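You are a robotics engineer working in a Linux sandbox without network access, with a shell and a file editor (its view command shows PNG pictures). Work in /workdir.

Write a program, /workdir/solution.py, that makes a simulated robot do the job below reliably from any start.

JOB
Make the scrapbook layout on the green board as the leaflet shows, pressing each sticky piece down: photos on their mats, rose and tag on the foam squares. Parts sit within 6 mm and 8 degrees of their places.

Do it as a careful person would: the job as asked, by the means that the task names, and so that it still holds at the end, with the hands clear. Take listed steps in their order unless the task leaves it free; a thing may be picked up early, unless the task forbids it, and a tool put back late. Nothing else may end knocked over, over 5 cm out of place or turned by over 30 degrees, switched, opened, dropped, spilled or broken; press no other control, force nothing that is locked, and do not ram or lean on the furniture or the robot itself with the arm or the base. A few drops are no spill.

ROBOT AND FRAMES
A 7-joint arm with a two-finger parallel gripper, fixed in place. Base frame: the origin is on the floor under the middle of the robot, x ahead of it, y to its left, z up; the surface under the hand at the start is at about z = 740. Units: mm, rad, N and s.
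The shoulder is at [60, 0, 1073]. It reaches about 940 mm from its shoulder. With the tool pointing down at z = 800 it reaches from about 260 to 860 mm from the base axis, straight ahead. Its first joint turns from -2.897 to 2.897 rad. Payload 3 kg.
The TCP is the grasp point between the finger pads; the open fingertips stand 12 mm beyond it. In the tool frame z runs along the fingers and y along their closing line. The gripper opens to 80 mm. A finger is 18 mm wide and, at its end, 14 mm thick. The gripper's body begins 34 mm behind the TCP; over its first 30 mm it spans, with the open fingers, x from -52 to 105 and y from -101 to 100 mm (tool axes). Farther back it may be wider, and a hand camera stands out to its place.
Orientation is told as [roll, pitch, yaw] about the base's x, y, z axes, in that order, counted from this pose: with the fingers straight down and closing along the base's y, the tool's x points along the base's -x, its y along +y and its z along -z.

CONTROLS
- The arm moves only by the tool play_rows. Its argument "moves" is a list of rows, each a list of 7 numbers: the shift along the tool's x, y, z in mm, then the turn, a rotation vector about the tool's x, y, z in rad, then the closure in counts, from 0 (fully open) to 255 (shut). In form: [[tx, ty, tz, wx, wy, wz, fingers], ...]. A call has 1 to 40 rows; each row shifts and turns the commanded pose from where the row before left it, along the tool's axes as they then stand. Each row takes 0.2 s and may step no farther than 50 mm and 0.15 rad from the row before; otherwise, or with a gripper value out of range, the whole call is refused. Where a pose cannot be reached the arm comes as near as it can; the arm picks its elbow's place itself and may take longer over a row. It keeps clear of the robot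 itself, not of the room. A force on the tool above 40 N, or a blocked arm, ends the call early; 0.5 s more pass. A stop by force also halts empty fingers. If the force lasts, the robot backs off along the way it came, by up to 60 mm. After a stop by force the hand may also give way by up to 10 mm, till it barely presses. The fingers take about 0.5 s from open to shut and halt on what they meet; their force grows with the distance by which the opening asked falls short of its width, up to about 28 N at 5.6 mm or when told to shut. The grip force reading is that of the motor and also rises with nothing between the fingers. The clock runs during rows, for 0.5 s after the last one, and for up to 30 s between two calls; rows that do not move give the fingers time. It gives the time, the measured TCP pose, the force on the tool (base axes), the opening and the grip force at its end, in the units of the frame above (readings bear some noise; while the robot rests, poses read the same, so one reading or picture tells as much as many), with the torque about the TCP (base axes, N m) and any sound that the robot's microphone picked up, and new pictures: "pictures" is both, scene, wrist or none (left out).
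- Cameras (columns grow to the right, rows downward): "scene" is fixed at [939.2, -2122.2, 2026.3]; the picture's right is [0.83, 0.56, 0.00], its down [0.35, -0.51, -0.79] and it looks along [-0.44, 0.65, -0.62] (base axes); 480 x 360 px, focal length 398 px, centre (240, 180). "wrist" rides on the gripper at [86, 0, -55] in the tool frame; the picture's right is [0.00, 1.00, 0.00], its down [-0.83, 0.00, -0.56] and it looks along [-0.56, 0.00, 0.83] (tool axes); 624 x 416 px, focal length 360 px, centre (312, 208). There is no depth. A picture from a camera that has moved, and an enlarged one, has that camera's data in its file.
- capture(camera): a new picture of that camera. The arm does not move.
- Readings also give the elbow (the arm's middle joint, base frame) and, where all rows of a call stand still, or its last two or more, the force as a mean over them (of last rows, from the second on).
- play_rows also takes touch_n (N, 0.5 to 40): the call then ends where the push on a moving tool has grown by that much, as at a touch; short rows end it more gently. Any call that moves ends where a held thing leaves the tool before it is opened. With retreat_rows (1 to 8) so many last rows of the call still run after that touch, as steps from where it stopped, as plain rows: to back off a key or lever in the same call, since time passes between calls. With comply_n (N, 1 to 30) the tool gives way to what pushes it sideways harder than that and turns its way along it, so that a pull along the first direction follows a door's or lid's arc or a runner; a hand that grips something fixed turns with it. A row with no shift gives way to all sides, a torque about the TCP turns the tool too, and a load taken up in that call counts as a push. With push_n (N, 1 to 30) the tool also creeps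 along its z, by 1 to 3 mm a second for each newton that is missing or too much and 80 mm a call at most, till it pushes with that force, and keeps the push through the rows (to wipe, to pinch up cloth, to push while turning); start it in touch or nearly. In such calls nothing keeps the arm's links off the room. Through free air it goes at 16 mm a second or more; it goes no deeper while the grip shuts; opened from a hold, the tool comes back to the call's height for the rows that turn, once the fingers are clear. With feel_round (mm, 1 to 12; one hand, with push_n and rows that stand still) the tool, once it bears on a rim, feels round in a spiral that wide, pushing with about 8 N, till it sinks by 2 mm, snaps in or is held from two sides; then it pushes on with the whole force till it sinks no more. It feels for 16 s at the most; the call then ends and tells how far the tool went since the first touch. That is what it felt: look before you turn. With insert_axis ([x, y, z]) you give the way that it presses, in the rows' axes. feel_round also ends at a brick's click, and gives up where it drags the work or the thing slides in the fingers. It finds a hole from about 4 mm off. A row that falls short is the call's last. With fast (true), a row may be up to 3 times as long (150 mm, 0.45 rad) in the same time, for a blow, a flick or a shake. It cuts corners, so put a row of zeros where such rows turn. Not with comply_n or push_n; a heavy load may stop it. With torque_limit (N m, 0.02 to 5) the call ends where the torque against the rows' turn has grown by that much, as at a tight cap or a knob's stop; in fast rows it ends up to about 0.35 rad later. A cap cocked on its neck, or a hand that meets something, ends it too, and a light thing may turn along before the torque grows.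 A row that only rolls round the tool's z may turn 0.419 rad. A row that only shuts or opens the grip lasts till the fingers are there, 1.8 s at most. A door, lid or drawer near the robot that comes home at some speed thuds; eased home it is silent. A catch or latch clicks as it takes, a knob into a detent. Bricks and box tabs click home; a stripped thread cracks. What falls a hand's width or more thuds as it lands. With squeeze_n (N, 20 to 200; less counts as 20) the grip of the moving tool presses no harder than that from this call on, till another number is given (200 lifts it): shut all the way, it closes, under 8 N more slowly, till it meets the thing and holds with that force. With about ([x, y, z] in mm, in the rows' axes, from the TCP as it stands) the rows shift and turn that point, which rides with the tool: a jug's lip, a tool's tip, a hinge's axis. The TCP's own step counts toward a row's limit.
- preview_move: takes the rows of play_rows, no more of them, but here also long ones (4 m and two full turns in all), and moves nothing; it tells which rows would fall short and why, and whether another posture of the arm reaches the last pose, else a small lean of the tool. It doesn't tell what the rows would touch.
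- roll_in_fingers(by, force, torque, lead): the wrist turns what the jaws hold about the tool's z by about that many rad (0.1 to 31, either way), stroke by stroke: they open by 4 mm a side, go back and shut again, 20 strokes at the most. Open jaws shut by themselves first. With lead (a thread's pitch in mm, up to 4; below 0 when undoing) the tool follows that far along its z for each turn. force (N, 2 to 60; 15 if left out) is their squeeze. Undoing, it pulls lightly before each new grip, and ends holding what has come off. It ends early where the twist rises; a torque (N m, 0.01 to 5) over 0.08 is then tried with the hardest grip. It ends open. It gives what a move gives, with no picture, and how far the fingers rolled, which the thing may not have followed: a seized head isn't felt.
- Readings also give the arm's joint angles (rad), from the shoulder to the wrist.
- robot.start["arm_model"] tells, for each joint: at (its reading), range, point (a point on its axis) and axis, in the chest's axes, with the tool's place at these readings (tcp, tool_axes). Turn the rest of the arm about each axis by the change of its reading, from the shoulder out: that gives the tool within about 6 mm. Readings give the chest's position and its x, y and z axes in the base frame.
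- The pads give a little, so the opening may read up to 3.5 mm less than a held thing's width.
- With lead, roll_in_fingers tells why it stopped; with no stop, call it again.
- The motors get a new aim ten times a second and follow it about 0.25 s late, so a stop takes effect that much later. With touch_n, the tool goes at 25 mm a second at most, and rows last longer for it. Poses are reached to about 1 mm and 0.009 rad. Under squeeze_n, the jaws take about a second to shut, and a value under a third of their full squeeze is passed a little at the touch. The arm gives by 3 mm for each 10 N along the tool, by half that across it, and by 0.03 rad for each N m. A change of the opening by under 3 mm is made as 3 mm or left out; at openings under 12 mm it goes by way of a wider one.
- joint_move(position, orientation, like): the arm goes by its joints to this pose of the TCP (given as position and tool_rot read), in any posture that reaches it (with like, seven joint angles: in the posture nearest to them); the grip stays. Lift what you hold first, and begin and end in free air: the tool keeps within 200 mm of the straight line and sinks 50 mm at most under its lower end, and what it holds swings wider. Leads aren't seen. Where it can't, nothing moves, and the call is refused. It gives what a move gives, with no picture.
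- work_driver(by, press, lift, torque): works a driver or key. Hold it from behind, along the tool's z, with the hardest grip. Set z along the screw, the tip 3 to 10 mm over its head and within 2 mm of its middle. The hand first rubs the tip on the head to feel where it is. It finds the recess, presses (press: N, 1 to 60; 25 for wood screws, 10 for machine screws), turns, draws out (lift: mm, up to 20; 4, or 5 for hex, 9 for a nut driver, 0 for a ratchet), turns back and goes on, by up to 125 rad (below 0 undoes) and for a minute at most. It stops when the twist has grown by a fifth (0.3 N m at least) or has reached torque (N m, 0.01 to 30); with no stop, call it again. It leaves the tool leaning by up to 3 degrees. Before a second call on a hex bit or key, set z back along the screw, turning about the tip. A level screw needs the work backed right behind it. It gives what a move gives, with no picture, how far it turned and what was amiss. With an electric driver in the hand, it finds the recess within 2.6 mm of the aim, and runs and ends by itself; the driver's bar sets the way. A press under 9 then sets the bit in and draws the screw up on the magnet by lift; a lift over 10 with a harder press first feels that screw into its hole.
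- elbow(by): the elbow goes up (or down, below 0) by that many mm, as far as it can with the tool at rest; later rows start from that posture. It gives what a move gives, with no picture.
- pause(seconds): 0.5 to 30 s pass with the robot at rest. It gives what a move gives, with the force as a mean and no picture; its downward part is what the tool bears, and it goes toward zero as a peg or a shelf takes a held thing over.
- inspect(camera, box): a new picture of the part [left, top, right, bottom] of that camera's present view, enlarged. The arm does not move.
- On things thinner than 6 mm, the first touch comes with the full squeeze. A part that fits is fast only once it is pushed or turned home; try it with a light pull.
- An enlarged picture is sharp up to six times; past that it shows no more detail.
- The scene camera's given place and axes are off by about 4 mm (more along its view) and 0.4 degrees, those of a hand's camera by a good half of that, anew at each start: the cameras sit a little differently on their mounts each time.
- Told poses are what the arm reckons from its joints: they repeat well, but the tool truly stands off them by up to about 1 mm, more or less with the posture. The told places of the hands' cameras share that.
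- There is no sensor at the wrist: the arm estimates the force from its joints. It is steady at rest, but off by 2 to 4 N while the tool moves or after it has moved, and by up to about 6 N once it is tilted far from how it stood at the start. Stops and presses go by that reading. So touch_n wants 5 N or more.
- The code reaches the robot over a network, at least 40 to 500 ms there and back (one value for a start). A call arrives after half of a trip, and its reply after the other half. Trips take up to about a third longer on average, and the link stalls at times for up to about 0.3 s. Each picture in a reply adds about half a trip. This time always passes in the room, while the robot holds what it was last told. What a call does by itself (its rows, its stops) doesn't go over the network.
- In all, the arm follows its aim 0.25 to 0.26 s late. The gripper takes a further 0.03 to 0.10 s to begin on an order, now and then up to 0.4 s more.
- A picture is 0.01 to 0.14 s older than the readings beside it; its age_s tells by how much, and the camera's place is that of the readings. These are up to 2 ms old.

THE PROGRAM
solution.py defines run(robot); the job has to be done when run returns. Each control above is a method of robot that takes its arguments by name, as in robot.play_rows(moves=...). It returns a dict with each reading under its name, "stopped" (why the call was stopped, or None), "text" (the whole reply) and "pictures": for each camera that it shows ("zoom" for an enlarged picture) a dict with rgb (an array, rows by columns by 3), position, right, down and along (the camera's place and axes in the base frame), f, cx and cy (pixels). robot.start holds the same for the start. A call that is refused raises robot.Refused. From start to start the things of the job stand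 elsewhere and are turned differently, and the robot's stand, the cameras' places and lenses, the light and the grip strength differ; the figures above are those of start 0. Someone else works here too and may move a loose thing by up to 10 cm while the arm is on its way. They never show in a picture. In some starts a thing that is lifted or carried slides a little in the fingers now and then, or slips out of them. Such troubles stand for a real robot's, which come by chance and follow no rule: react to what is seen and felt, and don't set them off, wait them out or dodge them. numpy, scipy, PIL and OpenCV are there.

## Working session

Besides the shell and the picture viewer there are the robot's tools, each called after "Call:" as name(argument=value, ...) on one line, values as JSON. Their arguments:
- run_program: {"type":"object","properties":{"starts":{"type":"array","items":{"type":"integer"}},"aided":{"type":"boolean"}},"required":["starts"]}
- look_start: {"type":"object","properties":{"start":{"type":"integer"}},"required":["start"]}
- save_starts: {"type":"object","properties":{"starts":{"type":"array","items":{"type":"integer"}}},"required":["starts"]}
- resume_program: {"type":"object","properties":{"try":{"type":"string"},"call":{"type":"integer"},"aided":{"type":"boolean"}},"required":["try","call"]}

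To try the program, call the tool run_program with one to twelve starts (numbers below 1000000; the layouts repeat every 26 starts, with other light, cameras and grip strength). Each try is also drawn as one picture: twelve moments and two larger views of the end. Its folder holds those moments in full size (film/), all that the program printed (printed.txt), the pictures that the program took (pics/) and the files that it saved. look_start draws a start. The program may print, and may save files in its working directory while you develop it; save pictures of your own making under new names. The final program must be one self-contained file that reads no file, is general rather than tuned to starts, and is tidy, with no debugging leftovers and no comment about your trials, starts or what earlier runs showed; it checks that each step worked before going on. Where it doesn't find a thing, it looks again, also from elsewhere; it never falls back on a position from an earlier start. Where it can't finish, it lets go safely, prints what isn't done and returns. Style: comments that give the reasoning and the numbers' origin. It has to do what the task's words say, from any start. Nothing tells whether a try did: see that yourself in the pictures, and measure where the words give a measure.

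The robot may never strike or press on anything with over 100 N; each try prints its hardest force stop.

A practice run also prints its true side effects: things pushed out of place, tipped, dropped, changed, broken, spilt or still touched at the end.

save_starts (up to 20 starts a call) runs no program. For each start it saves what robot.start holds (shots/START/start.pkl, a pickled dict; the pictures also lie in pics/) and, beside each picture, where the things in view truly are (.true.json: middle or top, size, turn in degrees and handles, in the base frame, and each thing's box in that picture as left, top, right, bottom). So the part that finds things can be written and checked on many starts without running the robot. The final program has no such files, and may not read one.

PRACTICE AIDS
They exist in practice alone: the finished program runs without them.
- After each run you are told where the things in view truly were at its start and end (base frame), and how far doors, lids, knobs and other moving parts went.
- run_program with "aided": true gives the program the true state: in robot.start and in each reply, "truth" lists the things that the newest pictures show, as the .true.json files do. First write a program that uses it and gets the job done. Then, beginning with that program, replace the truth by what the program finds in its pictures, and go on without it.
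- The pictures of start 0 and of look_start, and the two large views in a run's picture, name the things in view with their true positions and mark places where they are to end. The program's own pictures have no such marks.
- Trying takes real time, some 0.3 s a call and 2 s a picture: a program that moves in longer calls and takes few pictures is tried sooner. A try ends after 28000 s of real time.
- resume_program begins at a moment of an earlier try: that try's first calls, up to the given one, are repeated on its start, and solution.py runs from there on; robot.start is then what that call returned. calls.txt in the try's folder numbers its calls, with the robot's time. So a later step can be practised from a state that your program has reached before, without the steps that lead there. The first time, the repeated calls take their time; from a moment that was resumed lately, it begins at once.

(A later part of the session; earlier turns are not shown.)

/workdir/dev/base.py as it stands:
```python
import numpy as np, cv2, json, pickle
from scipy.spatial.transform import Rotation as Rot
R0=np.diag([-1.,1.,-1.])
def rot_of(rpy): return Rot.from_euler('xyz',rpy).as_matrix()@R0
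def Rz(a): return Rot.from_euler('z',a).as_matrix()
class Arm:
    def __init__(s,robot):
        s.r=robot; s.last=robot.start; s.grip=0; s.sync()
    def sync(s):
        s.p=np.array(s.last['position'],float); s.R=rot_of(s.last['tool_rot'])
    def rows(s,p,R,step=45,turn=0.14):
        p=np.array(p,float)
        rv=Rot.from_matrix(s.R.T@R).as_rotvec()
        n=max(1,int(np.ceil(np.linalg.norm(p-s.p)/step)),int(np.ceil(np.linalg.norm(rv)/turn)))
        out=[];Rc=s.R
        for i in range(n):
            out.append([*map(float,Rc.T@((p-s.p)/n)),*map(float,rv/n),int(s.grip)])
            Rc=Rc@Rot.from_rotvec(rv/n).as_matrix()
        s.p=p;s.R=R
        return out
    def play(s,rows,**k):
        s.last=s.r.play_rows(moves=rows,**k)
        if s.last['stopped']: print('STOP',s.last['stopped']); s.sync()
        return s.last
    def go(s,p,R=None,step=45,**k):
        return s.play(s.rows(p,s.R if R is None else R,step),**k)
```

Call:
run_program(starts=[0], aided=true)

```text
start 0: the program ran to its end; ended at 12 s after 13 calls; force stops 0; side effects: none; picture: runs/004_start0/film.png
truly, at the start (base frame, mm): grey photo mat middle [170.0, 707.0, 754.0], turned -45.0 degrees; azalea photo middle [244.0, 633.0, 754.0], turned -45.0 degrees; red photo mat middle [99.0, 629.0, 754.0], turned -45.0 degrees; lake photo middle [32.0, 562.0, 754.0], turned -45.0 degrees; large foam square middle [410.0, 177.0, 755.0], turned -45.0 degrees; journaling tag middle [506.0, 117.0, 754.0], turned -45.0 degrees; leaf sprig middle [495.0, 226.0, 754.0], turned -45.0 degrees; letter p tile middle [658.0, 255.0, 754.0], turned -45.0 degrees; letter a tile middle [562.0, 350.0, 754.0], turned -45.0 degrees; letter r tile middle [594.0, 191.0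, 754.0], turned -45.0 degrees; letter k tile middle [610.0, 302.0, 754.0], turned -45.0 degrees; facing page middle [339.0, 410.0, 747.0], turned -45.0 degrees; green project board middle [339.0, 410.0, 746.0], turned -45.0 degrees; scrapbook layout leaflet middle [567.0, 632.0, 873.0], turned -51.0 degrees
truly, at the end (base frame, mm): grey photo mat middle [170.0, 707.0, 754.0], turned -45.0 degrees; azalea photo middle [244.0, 633.0, 754.0], turned -45.0 degrees; red photo mat middle [99.0, 629.0, 754.0], turned -45.0 degrees; lake photo middle [32.0, 562.0, 754.0], turned -45.0 degrees; large foam square middle [410.0, 177.0, 755.0], turned -45.0 degrees; journaling tag middle [506.0, 117.0, 754.0], turned -45.0 degrees; leaf sprig middle [495.0, 226.0, 754.0], turned -45.0 degrees; letter p tile middle [658.0, 255.0, 754.0], turned -45.0 degrees; letter a tile middle [562.0, 350.0, 754.0], turned -45.0 degrees; letter r tile middle [594.0, 191.0, 754.0], turned -45.0 degrees; letter k tile middle [610.0, 302.0, 754.0], turned -45.0 degrees; facing page middle [339.0, 410.0, 747.0], turned -45.0 degrees; green project board middle [339.0, 410.0, 746.0], turned -45.0 degrees
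t': 0, 'foot_top_z': [746.0, 747.0]}, {'name': 'green project board', 'centre': [339.0, 410.0, 746.0], 'size': [760.0, 320.0, 13.0], 'yaw': -45.0, 'tilt': 0, 'foot_top_z': [740.0, 753.0]}, {'name': 'scrapbook layout leaflet', 'centre': [567.0, 632.0, 873.0], 'size': [420.0, 193.0, 265.0], 'yaw': -51.0, 'tilt': 0, 'foot_top_z': [740.0, 1005.0]}]
time_s: 1.8
position: [359.6, 431.4, 1050.1]
tool_rot: [-0.002, -0.002, 0.79]
contact_force: [-1.1, -1.3, 0.2]
torque: [-0.18, -0.09, -0.11]
finger_gap: 80.0
gripper_force: 0.0
joint angles: [0.883, -0.045, 0.08, 2.18, 0.002, 1.005, 0.171]
elbow: [98.0, 57.1, 1392.1]
joints allow a turn about the tool's z of: [1.745, -3.665]
chest position: [0.0, 0.1, 1072.9]
chest axes: [[1.0, 0.0, 0.0], [0.0, 1.0, 0.0], [0.0, 0.0, 1.0]]
time_s: 3.2
position: [359.5, 459.6, 999.7]
tool_rot: [-0.002, -0.452, 0.783]
contact_force: [-2.2, -1.9, -1.0]
torque: [0.05, -0.3, -0.07]
finger_gap: 80.0
gripper_force: 0.2
joint angles: [0.857, -0.033, 0.12, 2.471, -0.312, 0.271, 0.478]
elbow: [99.0, 60.1, 1392.0]
joints allow a turn about the tool's z of: [1.571, -4.014]
chest position: [0.0, 0.1, 1072.9]
chest axes: [[1.0, 0.0, 0.0], [0.0, 1.0, 0.0], [0.0, 0.0, 1.0]]
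time_s: 6.3
position: [331.7, 403.1, 1000.2]
tool_rot: [0.005, 0.548, 0.784]
contact_force: [-1.4, 1.4, 0.0]
torque: [-0.04, 0.13, 0.17]
finger_gap: 80.0
gripper_force: 0.2
joint angles: [0.843, 0.223, 0.105, 1.929, 0.068, 1.532, 0.148]
elbow: [153.0, 117.9, 1362.8]
joints allow a turn about the tool's z of: [1.92, -3.84]
chest position: [0.0, 0.1, 1072.9]
chest axes: [[1.0, 0.0, 0.0], [0.0, 1.0, 0.0], [0.0, 0.0, 1.0]]
time_s: 8.4
position: [140.9, 594.0, 999.4]
tool_rot: [-0.007, 0.55, 0.778]
contact_force: [-3.1, 0.9, 0.1]
torque: [-0.16, -0.1, 0.23]
finger_gap: 80.0
gripper_force: 0.0
joint angles: [1.148, 0.531, 0.244, 1.497, 0.175, 1.59, 0.569]
elbow: [135.9, 217.1, 1305.2]
joints allow a turn about the tool's z of: [1.571, -4.887]
chest position: [0.0, -0.0, 1072.9]
chest axes: [[1.0, 0.0001, -0.0001], [-0.0001, 1.0, 0.0001], [0.0001, -0.0001, 1.0]]
time_s: 11.6
position: [523.2, 211.8, 999.6]
tool_rot: [0.002, 0.55, 0.784]
contact_force: [-1.8, 1.0, -0.2]
torque: [0.01, 0.05, 0.26]
finger_gap: 80.0
gripper_force: 0.1
joint angles: [0.572, 0.279, -0.091, 1.85, -0.131, 1.541, -0.265]
elbow: [204.0, 83.9, 1354.2]
joints allow a turn about the tool's z of: [2.443, -3.491]
chest position: [0.0, 0.1, 1072.9]
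chest axes: [[1.0, -0.0001, 0.0], [0.0001, 1.0, 0.0], [0.0, 0.0, 1.0]]
```

```bash
cd /workdir; ls -R runs/004_start0; cat runs/004_start0/calls.txt; python3 -c "
import cv2,glob
for f in sorted(glob.glob('runs/004_start0/pics/*.png')): print(f,cv2.imread(f).shape)"
```

```text
runs/004_start0:
calls.txt
film
film.png
pics
printed.txt
solution.py

runs/004_start0/film:
00_0s.png
01_0s.png
02_6s.png
03_6s.png
04_6s.png
05_6s.png
06_12s.png
07_12s.png
08_12s.png
09_12s.png
10_12s.png
11_12s.png

runs/004_start0/pics:
000_scene.json
000_scene.png
000_wrist.json
000_wrist.png
001_wrist.json
001_wrist.png
002_wrist.json
002_wrist.png
003_zoom.json
003_zoom.png
004_zoom.json
004_zoom.png
005_zoom.json
005_zoom.png
006_zoom.json
006_zoom.png
007_zoom.json
007_zoom.png
008_wrist.json
008_wrist.png
010_zoom.json
010_zoom.png
011_wrist.json
011_wrist.png
012_zoom.json
012_zoom.png
013_wrist.json
013_wrist.png
015_zoom.json
015_zoom.png
1 1.8 s play_rows
2 3.2 s play_rows
3 3.4 s inspect
4 3.5 s inspect
5 3.7 s inspect
6 3.8 s inspect
7 4.0 s inspect
8 6.3 s play_rows
9 6.5 s inspect
10 8.4 s play_rows
11 8.5 s inspect
12 11.6 s play_rows
13 11.7 s inspect
runs/004_start0/pics/000_scene.png (360, 480, 3)
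runs/004_start0/pics/000_wrist.png (416, 624, 3)
runs/004_start0/pics/001_wrist.png (416, 624, 3)
runs/004_start0/pics/002_wrist.png (416, 624, 3)
runs/004_start0/pics/003_zoom.png (416, 624, 3)
runs/004_start0/pics/004_zoom.png (416, 624, 3)
runs/004_start0/pics/005_zoom.png (416, 624, 3)
runs/004_start0/pics/006_zoom.png (416, 624, 3)
runs/004_start0/pics/007_zoom.png (416, 624, 3)
runs/004_start0/pics/008_wrist.png (416, 624, 3)
runs/004_start0/pics/010_zoom.png (416, 624, 3)
runs/004_start0/pics/011_wrist.png (416, 624, 3)
runs/004_start0/pics/012_zoom.png (416, 624, 3)
runs/004_start0/pics/013_wrist.png (416, 624, 3)
runs/004_start0/pics/015_zoom.png (416, 624, 3)
```

View /workdir/runs/004_start0/film.png

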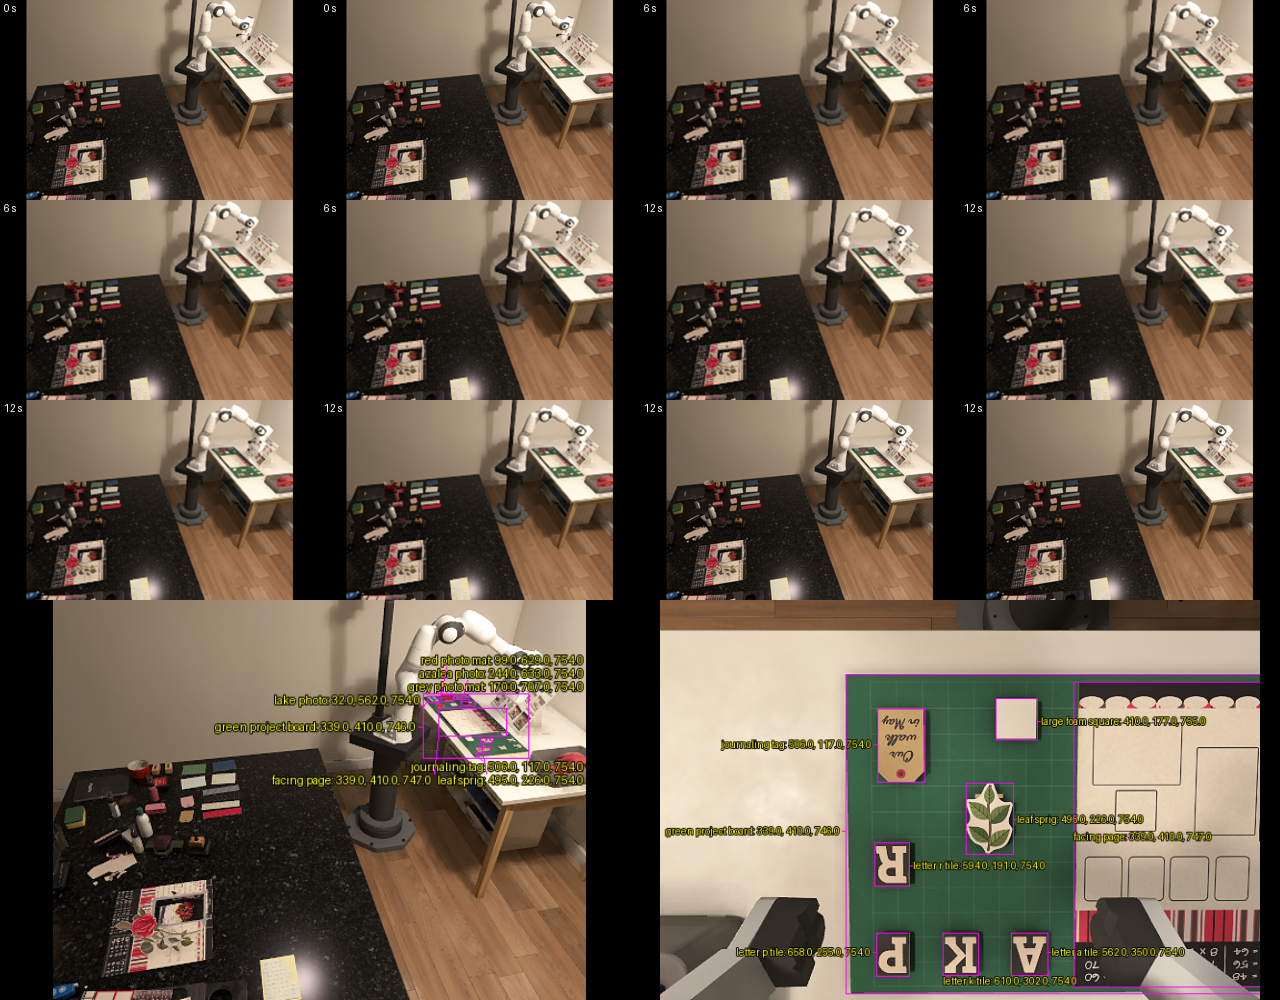

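```bash
cd /workdir; cat > dev/mos.py <<'E'
import sys,cv2,numpy as np
# usage: mos.py out cols rot files...
out,cols,rot=sys.argv[1],int(sys.argv[2]),int(sys.argv[3])
ims=[cv2.imread(f) for f in sys.argv[4:]]
h=max(i.shape[0] for i in ims);w=max(i.shape[1] for i in ims)
ims=[cv2.copyMakeBorder(i[::-1,::-1] if rot else i,0,h-i.shape[0],0,w-i.shape[1],0) for i in ims]
while len(ims)%cols: ims.append(ims[0]*0)
cv2.imwrite(out,np.vstack([np.hstack(ims[i:i+cols]) for i in range(0,len(ims),cols)]))
E
P=runs/004_start0/pics; python3 dev/mos.py pics/a.png 2 1 $P/002_wrist.png $P/003_zoom.png $P/007_zoom.png $P/006_zoom.png $P/005_zoom.png $P/004_zoom.png;  python3 dev/mos.py pics/b.png 2 1 $P/008_wrist.png $P/010_zoom.png $P/011_wrist.png $P/012_zoom.png $P/013_wrist.png $P/015_zoom.png
```

```text
(no output)
```

View /workdir/pics/a.png

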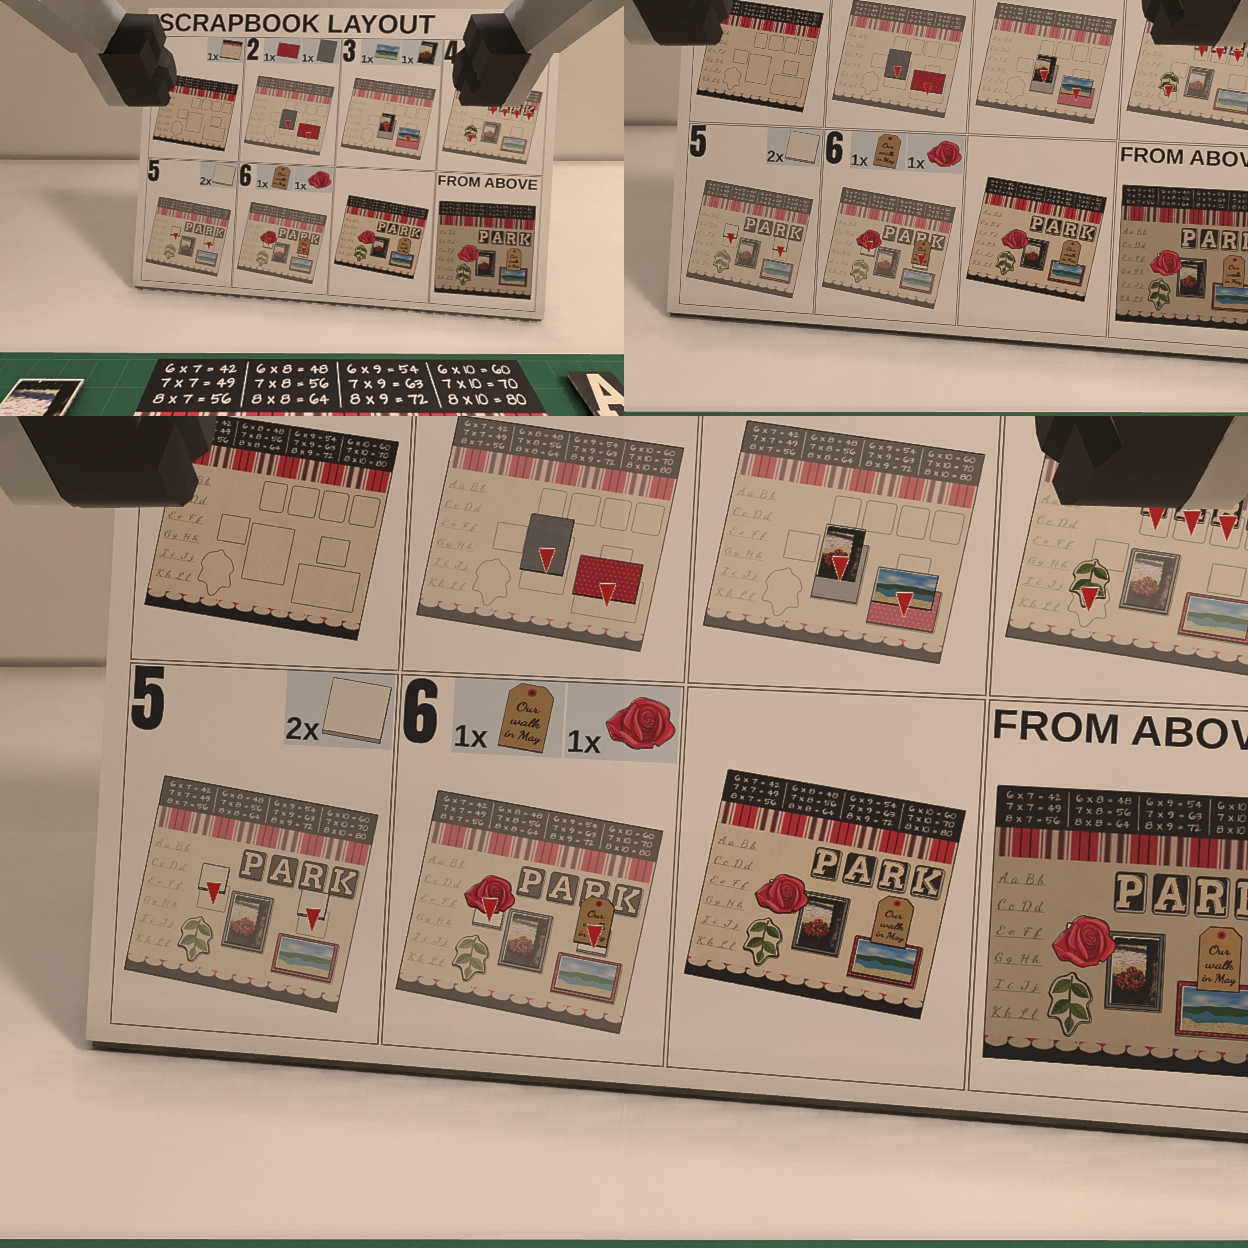

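View /workdir/pics/b.png

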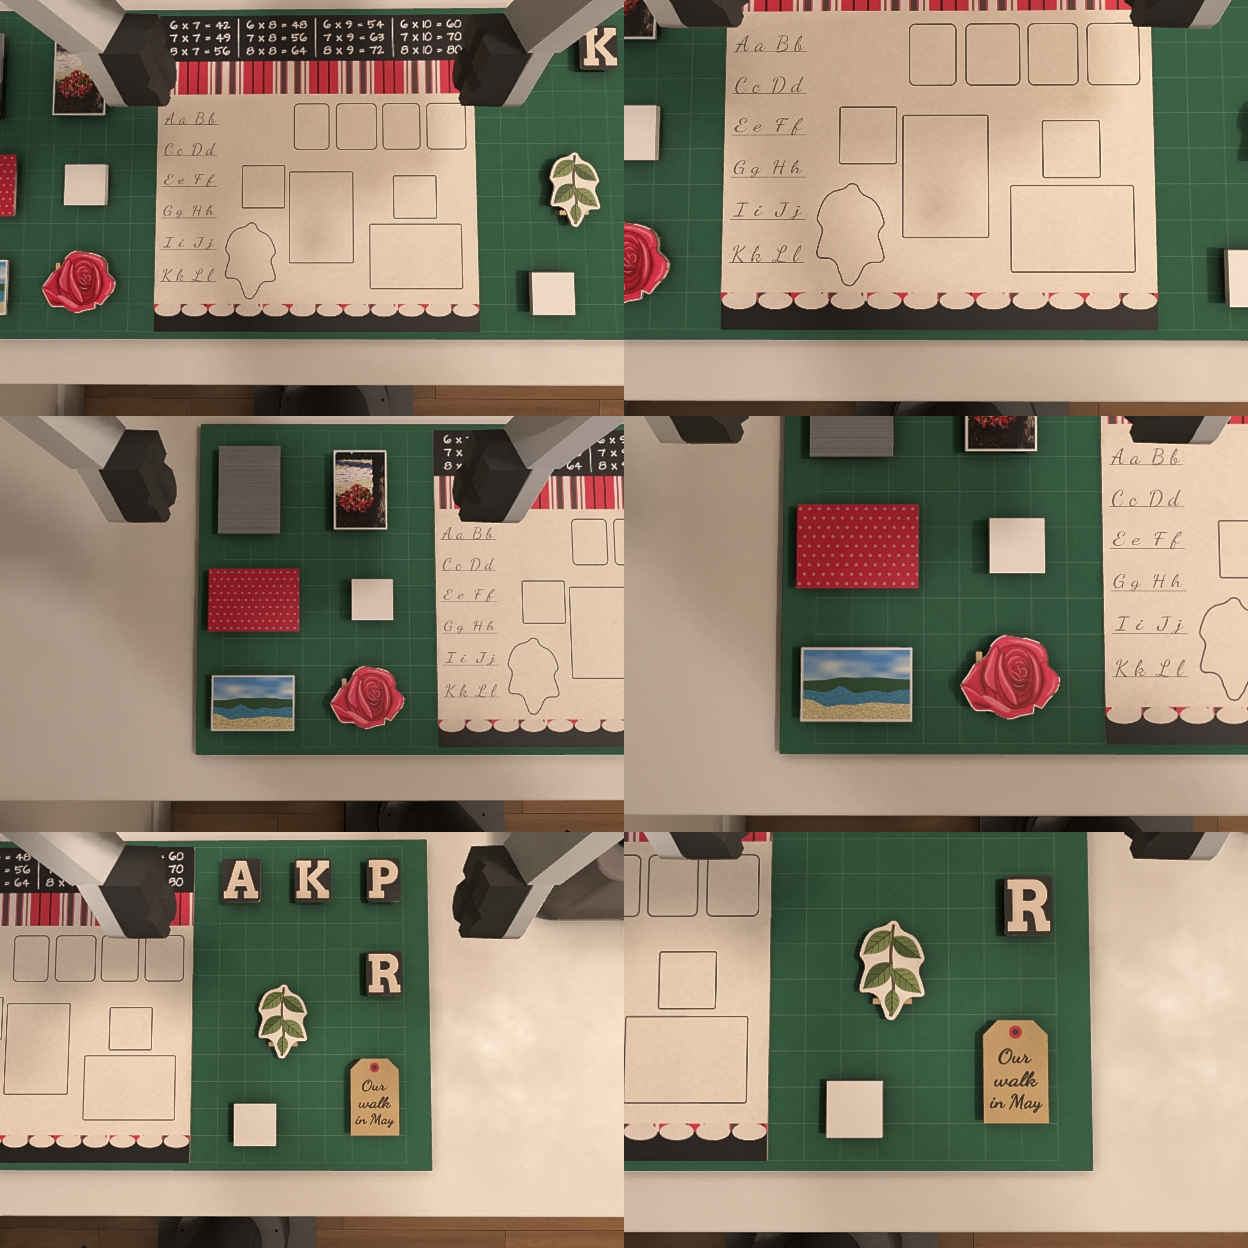

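```bash
cd /workdir; cat dev/base.py > solution.py; cat >> solution.py <<'E'
def proj(pic,P):
    d=np.array(P)-pic['position']
    return np.array([pic['cx']+pic['f']*d@pic['right']/(d@pic['along']),pic['cy']+pic['f']*d@pic['down']/(d@pic['along'])])
def zoom(robot,pic,P,half):
    x,y=proj(pic,P); hx,hy=half,half*2/3
    x=np.clip(x,hx,624-hx);y=np.clip(y,hy,416-hy)
    return robot.inspect(camera='wrist',box=[int(x-hx),int(y-hy),int(x+hx),int(y+hy)])
def run(robot):
    A=Arm(robot)
    T={t['name']:t for t in robot.start['truth']}
    b=T['green project board']; a=np.radians(b['yaw']); B=Rz(a); c=np.array([*b['centre'][:2],0])
    W=lambda u,v,z:c+B@np.array([u,v,z])
    def ori(yaw=0,pitch=0): return Rz(a+np.pi/2+yaw)@Rot.from_euler('y',pitch).as_matrix()@R0
    r=A.go(W(0,30,1050),ori())
    r=A.go(W(130,90,1020),ori(-0.1,-0.45),pictures='wrist')
    pic=r['pictures']['wrist']
    zoom(robot,pic,W(150,250,800),85)
    zoom(robot,pic,W(150,330,930),85)
    zoom(robot,pic,W(50,250,800),85)
    # low views of rests
    r=A.go(W(250,-20,1000),ori())
    r=A.go(W(260,-110,800),ori(0,-0.5),pictures='wrist'); print(r['text'])
    pic=r['pictures']['wrist']
    zoom(robot,pic,W(240,-20,750),100)
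    zoom(robot,pic,W(268,115,750),100)
    r=A.go(W(260,-110,950),ori())
    r=A.go(W(-270,-110,950),ori())
    r=A.go(W(-270,-190,800),ori(0,-0.5),pictures='wrist'); print(r['text'])
    pic=r['pictures']['wrist']
    zoom(robot,pic,W(-220,-105,750),120)
    zoom(robot,pic,W(-325,-105,750),120)
    zoom(robot,pic,W(-325,-15,750),100)
    r=A.go(W(-270,-110,950),ori())
    r=A.go(W(0,0,900),ori(),pictures='wrist')
    A.grip=255
    r=A.play([[0,0,0,0,0,0,255]]*3,pictures='wrist');print(r['text'])
    for g in (200,150,100,50,20):
        r=A.play([[0,0,0,0,0,0,g]]*3);print(g,r['finger_gap'],r['gripper_force'])
    r=A.play([[0,0,0,0,0,0,100]]*3,pictures='wrist');print(r['text'])
E
```

```text
(no output)
```

Call:
run_program(starts=[0], aided=true)

```text
start 0: the program ran to its end; ended at 32 s after 24 calls; force stops 0; side effects: none; picture: runs/005_start0/film.png
truly, at the start (base frame, mm): grey photo mat middle [170.0, 707.0, 754.0], turned -45.0 degrees; azalea photo middle [244.0, 633.0, 754.0], turned -45.0 degrees; red photo mat middle [99.0, 629.0, 754.0], turned -45.0 degrees; lake photo middle [32.0, 562.0, 754.0], turned -45.0 degrees; large foam square middle [410.0, 177.0, 755.0], turned -45.0 degrees; journaling tag middle [506.0, 117.0, 754.0], turned -45.0 degrees; leaf sprig middle [495.0, 226.0, 754.0], turned -45.0 degrees; letter p tile middle [658.0, 255.0, 754.0], turned -45.0 degrees; letter a tile middle [562.0, 350.0, 754.0], turned -45.0 degrees; letter r tile middle [594.0, 191.0, 754.0], turned -45.0 degrees; letter k tile middle [610.0, 302.0, 754.0], turned -45.0 degrees; facing page middle [339.0, 410.0, 747.0], turned -45.0 degrees; green project board middle [339.0, 410.0, 746.0], turned -45.0 degrees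; scrapbook layout leaflet middle [567.0, 632.0, 873.0], turned -51.0 degrees
truly, at the end (base frame, mm): grey photo mat middle [170.0, 707.0, 754.0], turned -45.0 degrees; azalea photo middle [244.0, 633.0, 754.0], turned -45.0 degrees; red photo mat middle [99.0, 629.0, 754.0], turned -45.0 degrees; lake photo middle [32.0, 562.0, 754.0], turned -45.0 degrees; journaling tag middle [506.0, 117.0, 754.0], turned -45.0 degrees; leaf sprig middle [495.0, 226.0, 754.0], turned -45.0 degrees; letter a tile middle [562.0, 350.0, 754.0], turned -45.0 degrees; facing page middle [339.0, 410.0, 747.0], turned -45.0 degrees; green project board middle [339.0, 410.0, 746.0], turned -45.0 degrees; scrapbook layout leaflet middle [567.0, 632.0, 873.0], turned -51.0 degrees
time_s: 7.5
position: [444.9, 148.4, 800.6]
tool_rot: [-0.005, -0.499, 0.79]
contact_force: [0.8, -1.7, -0.2]
torque: [-0.08, 0.35, -0.06]
finger_gap: 80.0
gripper_force: 0.1
joint angles: [0.695, 0.276, -0.234, 2.56, 2.257, 0.265, -2.531]
elbow: [198.0, 90.0, 1355.2]
joints allow a turn about the tool's z of: [5.411, -1.222]
chest position: [0.0, 0.1, 1072.9]
chest axes: [[1.0, 0.0, 0.0], [0.0, 1.0, 0.0], [0.0, 0.0, 1.0]]
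time_s: 17.5
position: [14.0, 467.3, 799.9]
tool_rot: [0.002, -0.499, 0.784]
contact_force: [0.7, -1.0, 0.2]
torque: [-0.09, 0.3, -0.01]
finger_gap: 80.0
gripper_force: 0.1
joint angles: [0.271, 1.407, 1.353, 2.52, -2.103, 1.536, 2.066]
elbow: [342.0, 162.1, 1106.9]
joints allow a turn about the tool's z of: [0.0, -5.934]
chest position: [0.0, 0.1, 1072.9]
chest axes: [[1.0, 0.0001, -0.0001], [-0.0001, 1.0, 0.0], [0.0001, 0.0, 1.0]]
time_s: 23.8
position: [338.6, 410.0, 899.6]
tool_rot: [-0.004, -0.002, 0.789]
contact_force: [-2.3, -0.6, -0.7]
mean force: [-2.01, -0.32, -0.54]
torque: [0.13, -0.2, -0.17]
finger_gap: 0.0
gripper_force: 21.6
joint angles: [-0.469, 1.386, 1.597, 2.292, -1.417, 1.471, 1.03]
elbow: [373.9, -66.9, 1133.0]
joints allow a turn about the tool's z of: [1.047, -4.538]
chest position: [0.0, 0.1, 1072.9]
chest axes: [[1.0, 0.0, 0.0], [0.0, 1.0, 0.0], [0.0, 0.0, 1.0]]
200 17.1 0.0
150 33.1 0.1
100 49.0 0.0
50 64.1 0.0
20 73.9 0.0
time_s: 32.2
position: [338.6, 410.0, 899.6]
tool_rot: [-0.004, -0.002, 0.789]
contact_force: [-2.3, -0.6, -0.8]
mean force: [-2.27, -0.65, -0.8]
torque: [0.13, -0.2, -0.17]
finger_gap: 49.0
gripper_force: 0.2
joint angles: [-0.469, 1.386, 1.597, 2.292, -1.417, 1.471, 1.03]
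elbow: [373.9, -66.9, 1133.0]
joints allow a turn about the tool's z of: [1.047, -4.538]
chest position: [0.0, 0.1, 1072.9]
chest axes: [[1.0, 0.0, 0.0], [0.0, 1.0, 0.0], [0.0, 0.0, 1.0]]
```

```bash
cd /workdir; P=runs/005_start0/pics; ls $P/*.png; F=($(ls $P/*.png | tail -n +3)); python3 dev/mos.py pics/a.png 2 1 ${F[@]:0:6};  python3 dev/mos.py pics/b.png 2 1 ${F[@]:6:8}
```

```text
runs/005_start0/pics/000_scene.png
runs/005_start0/pics/000_wrist.png
runs/005_start0/pics/002_wrist.png
runs/005_start0/pics/003_zoom.png
runs/005_start0/pics/004_zoom.png
runs/005_start0/pics/005_zoom.png
runs/005_start0/pics/008_wrist.png
runs/005_start0/pics/009_zoom.png
runs/005_start0/pics/010_zoom.png
runs/005_start0/pics/014_wrist.png
runs/005_start0/pics/015_zoom.png
runs/005_start0/pics/016_zoom.png
runs/005_start0/pics/017_zoom.png
runs/005_start0/pics/020_wrist.png
runs/005_start0/pics/021_wrist.png
runs/005_start0/pics/029_wrist.png
```

View /workdir/pics/a.png

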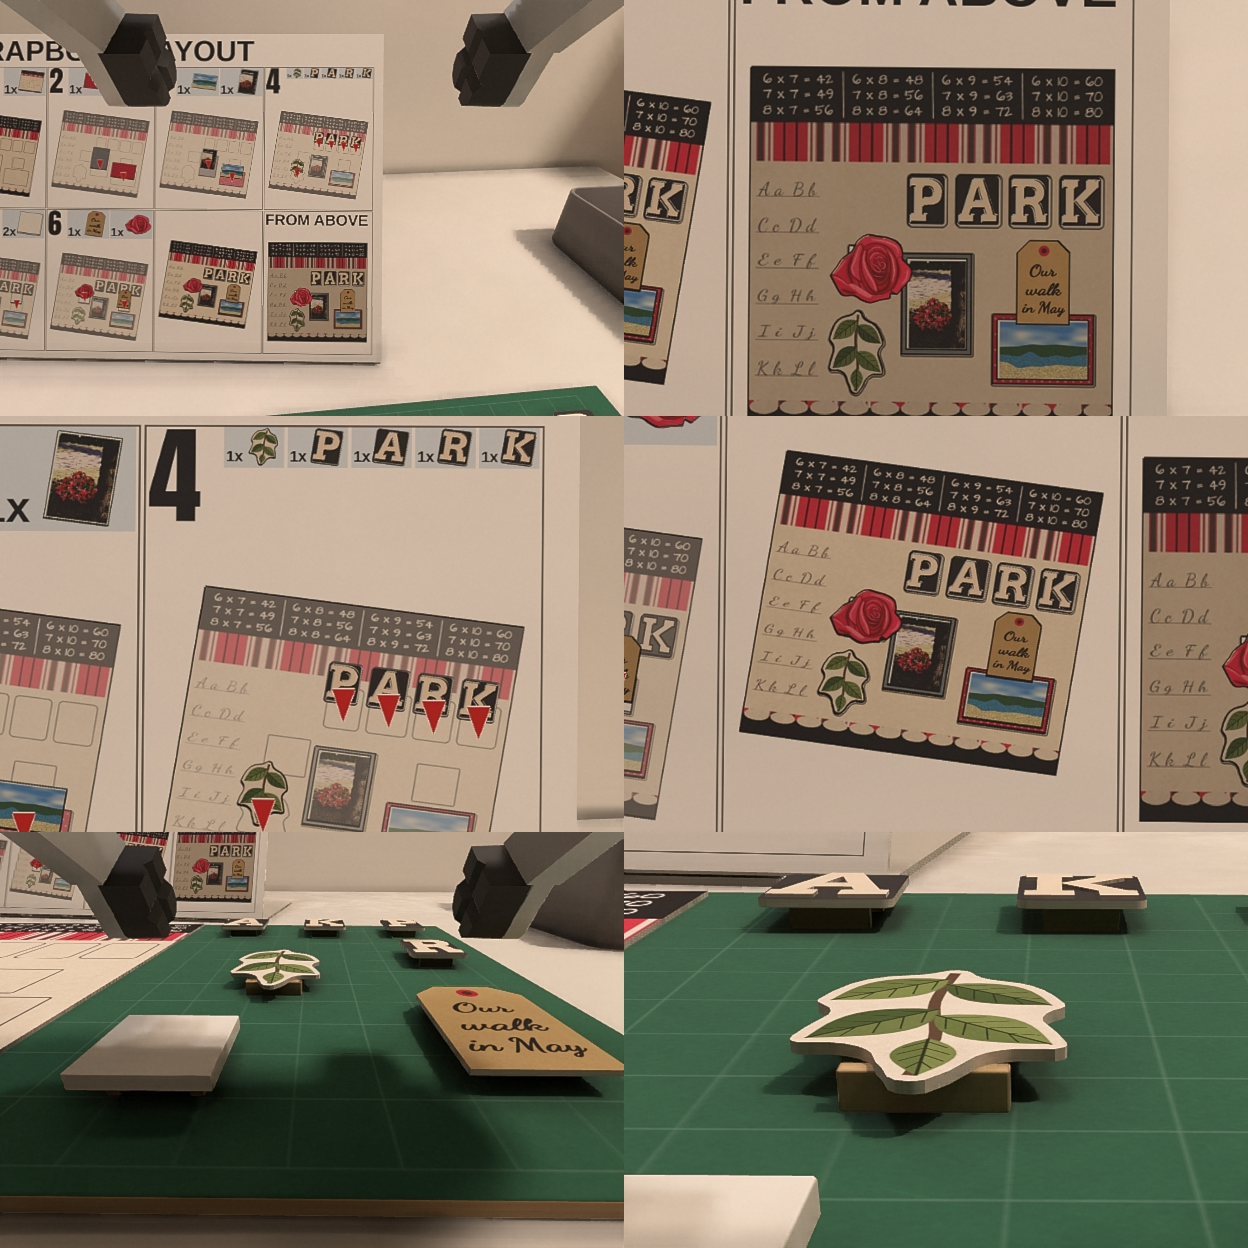

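View /workdir/pics/b.png

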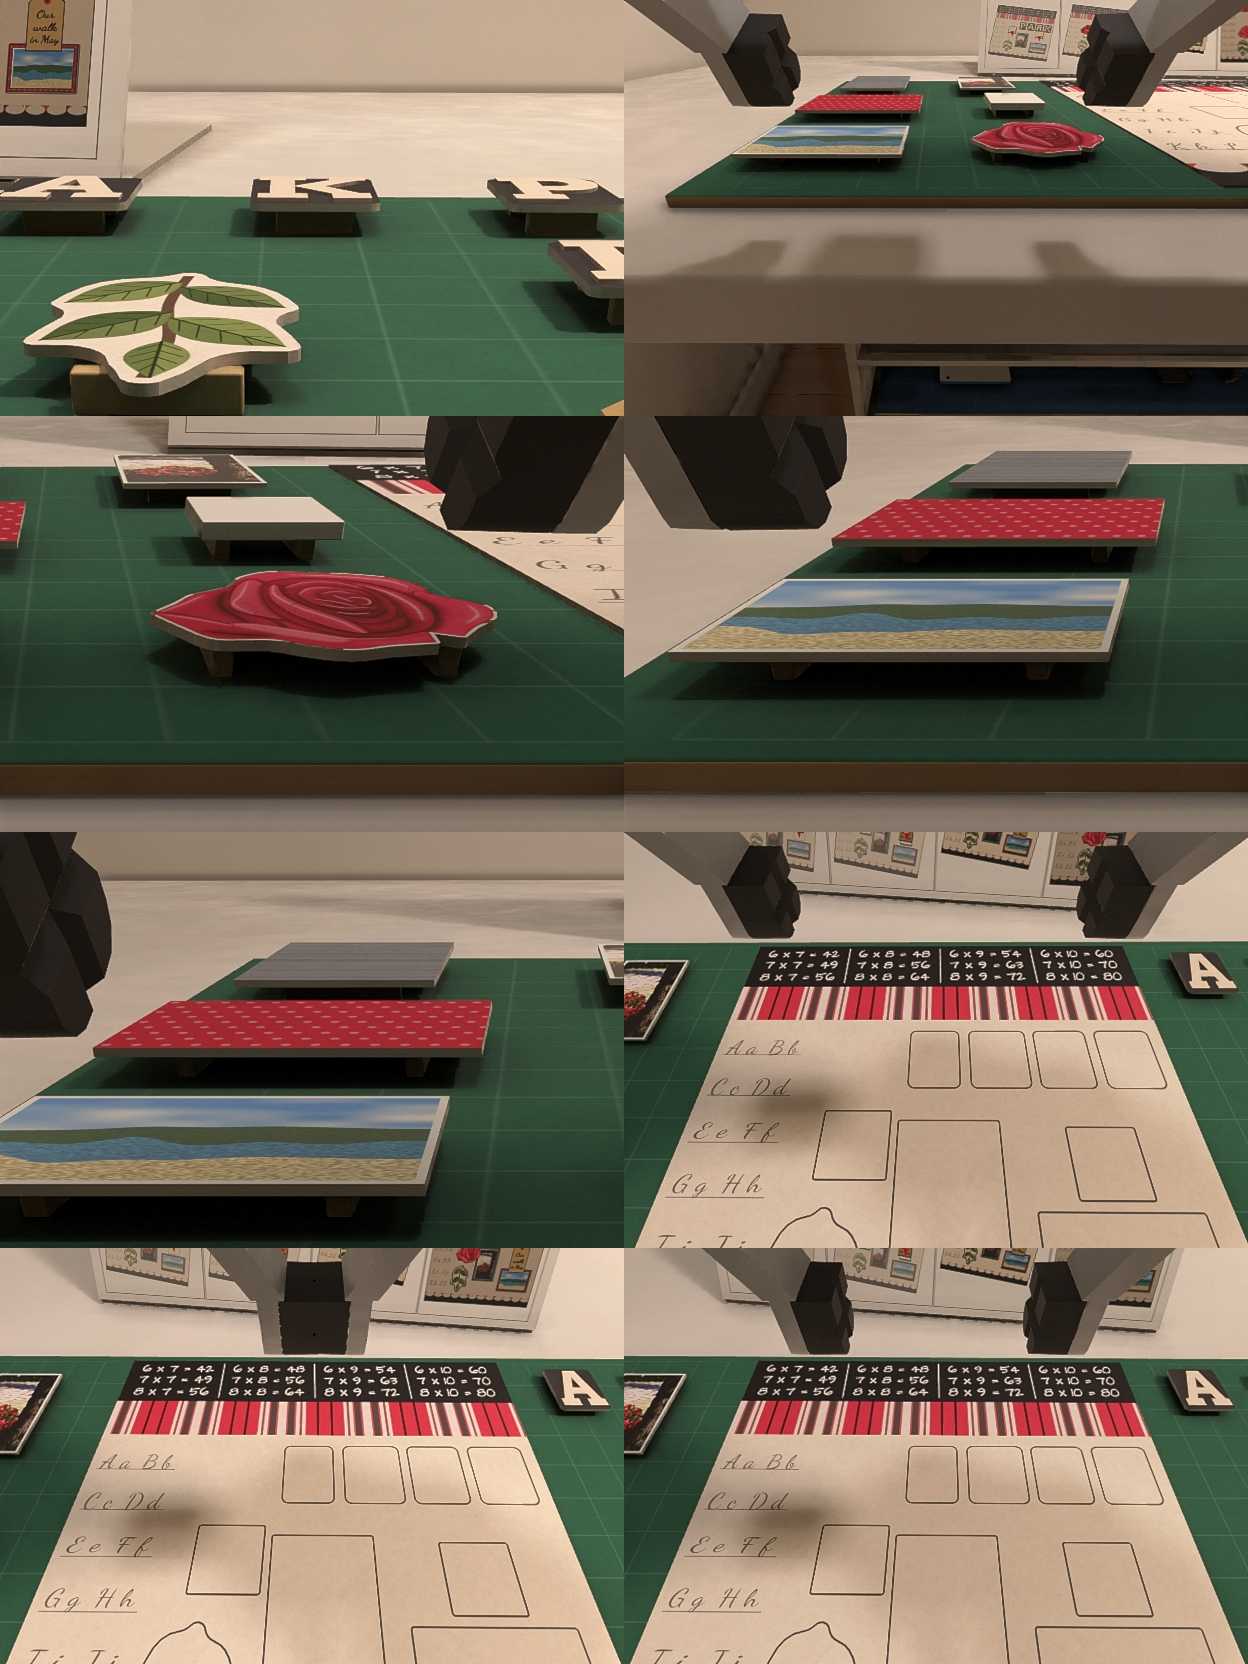

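```bash
cd /workdir; cat > dev/vis.py <<'E'
import numpy as np,cv2,json,glob
def load(f):
    p=json.load(open(f.replace('.png','.json')))
    for k in('position','right','down','along'): p[k]=np.array(p[k],float)
    p['rgb']=cv2.imread(f)[...,::-1].copy(); return p
def Hplane(pic,o,ex,ey):
    M=np.array([pic['right'],pic['down'],pic['along']])
    K=np.array([[pic['f'],0,pic['cx']-0.5],[0,pic['f'],pic['cy']-0.5],[0,0,1]])
    return K@M@np.column_stack([ex,ey,np.array(o)-pic['position']])
def rect(pic,c,a,z,u0,u1,v0,v1,s):
    eu=np.array([np.cos(a),np.sin(a),0]);ev=np.array([-np.sin(a),np.cos(a),0])
    o=np.array([c[0],c[1],z])+eu*u0+ev*v1
    H=Hplane(pic,o,eu/s,-ev/s)
    return cv2.warpPerspective(pic['rgb'],H,(int((u1-u0)*s),int((v1-v0)*s)),flags=cv2.INTER_CUBIC|cv2.WARP_INVERSE_MAP)
E
python3 - <<'E'
import sys; sys.path.insert(0,'dev')
from vis import *
p=load('runs/004_start0/pics/008_wrist.png');print({k:v for k,v in p.items() if k!='rgb'})
q=load('runs/004_start0/pics/010_zoom.png');print({k:v for k,v in q.items() if k!='rgb'})
a=rect(p,(339.4,410.1),np.radians(-45),747.5,-160,160,-160,160,3)
b=rect(q,(339.4,410.1),np.radians(-45),747.5,-160,160,-160,160,3)
m=b.sum(2)>0; m=cv2.erode(m.astype('u1'),np.ones((9,9)))>0; a[m]=b[m]
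for t in range(-150,151,50):
    cv2.line(a,((t+160)*3,0),((t+160)*3,959),(0,0,255),1);cv2.line(a,(0,(t+160)*3),(959,(t+160)*3),(0,0,255),1)
cv2.imwrite('pics/a.png',a[...,::-1])
E
```

```text
{'position': array([ 299.5,  371.6, 1091.1]), 'right': array([-0.7054,  0.7088,  0.003 ]), 'down': array([0.7081, 0.7044, 0.0488]), 'along': array([ 0.0324,  0.0366, -0.9989]), 'f': 360.4, 'cx': 312.0, 'cy': 208.0, 'age_s': 0.042}
{'position': array([ 299.4,  371.7, 1091.1]), 'right': array([-0.7054,  0.7088,  0.0026]), 'down': array([0.7081, 0.7045, 0.0489]), 'along': array([ 0.0328,  0.0364, -0.9988]), 'f': 483.6, 'cx': 314.7, 'cy': 252.3, 'age_s': 0.036}
```

View /workdir/pics/a.png

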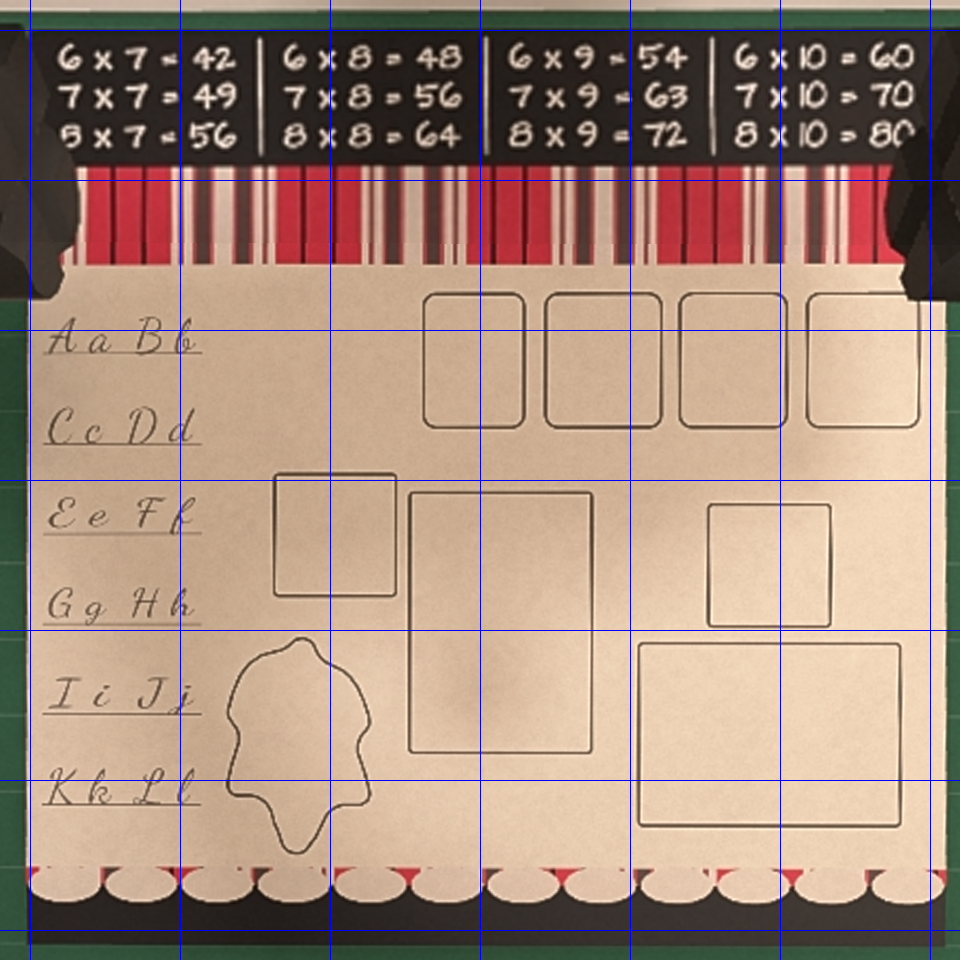

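```bash
cd /workdir; python3 - <<'E'
import sys; sys.path.insert(0,'dev')
from vis import *
p=load('runs/004_start0/pics/008_wrist.png')
q=load('runs/004_start0/pics/010_zoom.png')
c=np.array([339.4,410.1])+np.array([[.7071,.7071],[-.7071,.7071]])@np.array([2.15,-2.3])
a=rect(p,c,np.radians(-45),747.5,-160,160,-160,160,3)
b=rect(q,c,np.radians(-45),747.5,-160,160,-160,160,3)
m=b.sum(2)>0; m=cv2.erode(m.astype('u1'),np.ones((9,9)))>0; a[m]=b[m]
L=cv2.imread('runs/005_start0/pics/003_zoom.png')[::-1,::-1,::-1].copy()
# corners guess
src=np.float32([[750.5-624,66],[1115-624,69],[1113-624,168],[750-624,163]])
src=np.float32([[126.5,66],[491,69],[487,402],[124,400]])
dst=np.float32([[22,22],[938,22],[938,862],[22,862]])
H=cv2.getPerspectiveTransform(dst,src)
g=lambda x:(lambda y:(y-cv2.GaussianBlur(y,(0,0),12))/(cv2.GaussianBlur(y,(0,0),12)+10))(cv2.cvtColor(x,cv2.COLOR_RGB2GRAY).astype('f4'))
W=cv2.warpPerspective(L,H,(960,960),flags=cv2.INTER_CUBIC|cv2.WARP_INVERSE_MAP)
mask=np.zeros((960,960),'u1');mask[30:260,90:870]=1;mask[300:850,35:205]=1;mask[850:880,30:930]=1
cc,H2=cv2.findTransformECC(g(W),g(cv2.GaussianBlur(a,(0,0),1.5)),np.eye(3,dtype='f4'),cv2.MOTION_HOMOGRAPHY,(3,200,1e-7),mask,5)
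print(cc,H2)
W=cv2.warpPerspective(L,H@np.linalg.inv(H2),(960,960),flags=cv2.INTER_CUBIC|cv2.WARP_INVERSE_MAP)
cv2.imwrite('pics/leaflet_top.png',W[...,::-1])
o=W.copy()
for (u,v,w,h) in [(-4,42,31,42),(39,42,36,42),(82,42,33,42),(125,42,34,42),(-50,-16,38,38),(5,-45,58,84),(94,-26,38,38),(94,-82,84,58),(-62,-86,45,69),(-50,-16,68,57),(94,-26,44,70),(5,-45,50,76),(94,-82,76,50)]:
    cv2.rectangle(o,(int((u-w/2+160)*3),int((160-v-h/2)*3)),(int((u+w/2+160)*3),int((160-v+h/2)*3)),(0,255,255),1)
cv2.imwrite('pics/a.png',o[...,::-1])
E
```

```text
0.9475420827277411 [[ 1.0031347e+00 -2.2120541e-03 -7.0020312e-01]
 [-3.4571027e-03  1.0022691e+00 -1.0267062e+00]
 [ 1.3438763e-06  2.5086540e-06  1.0000000e+00]]
```

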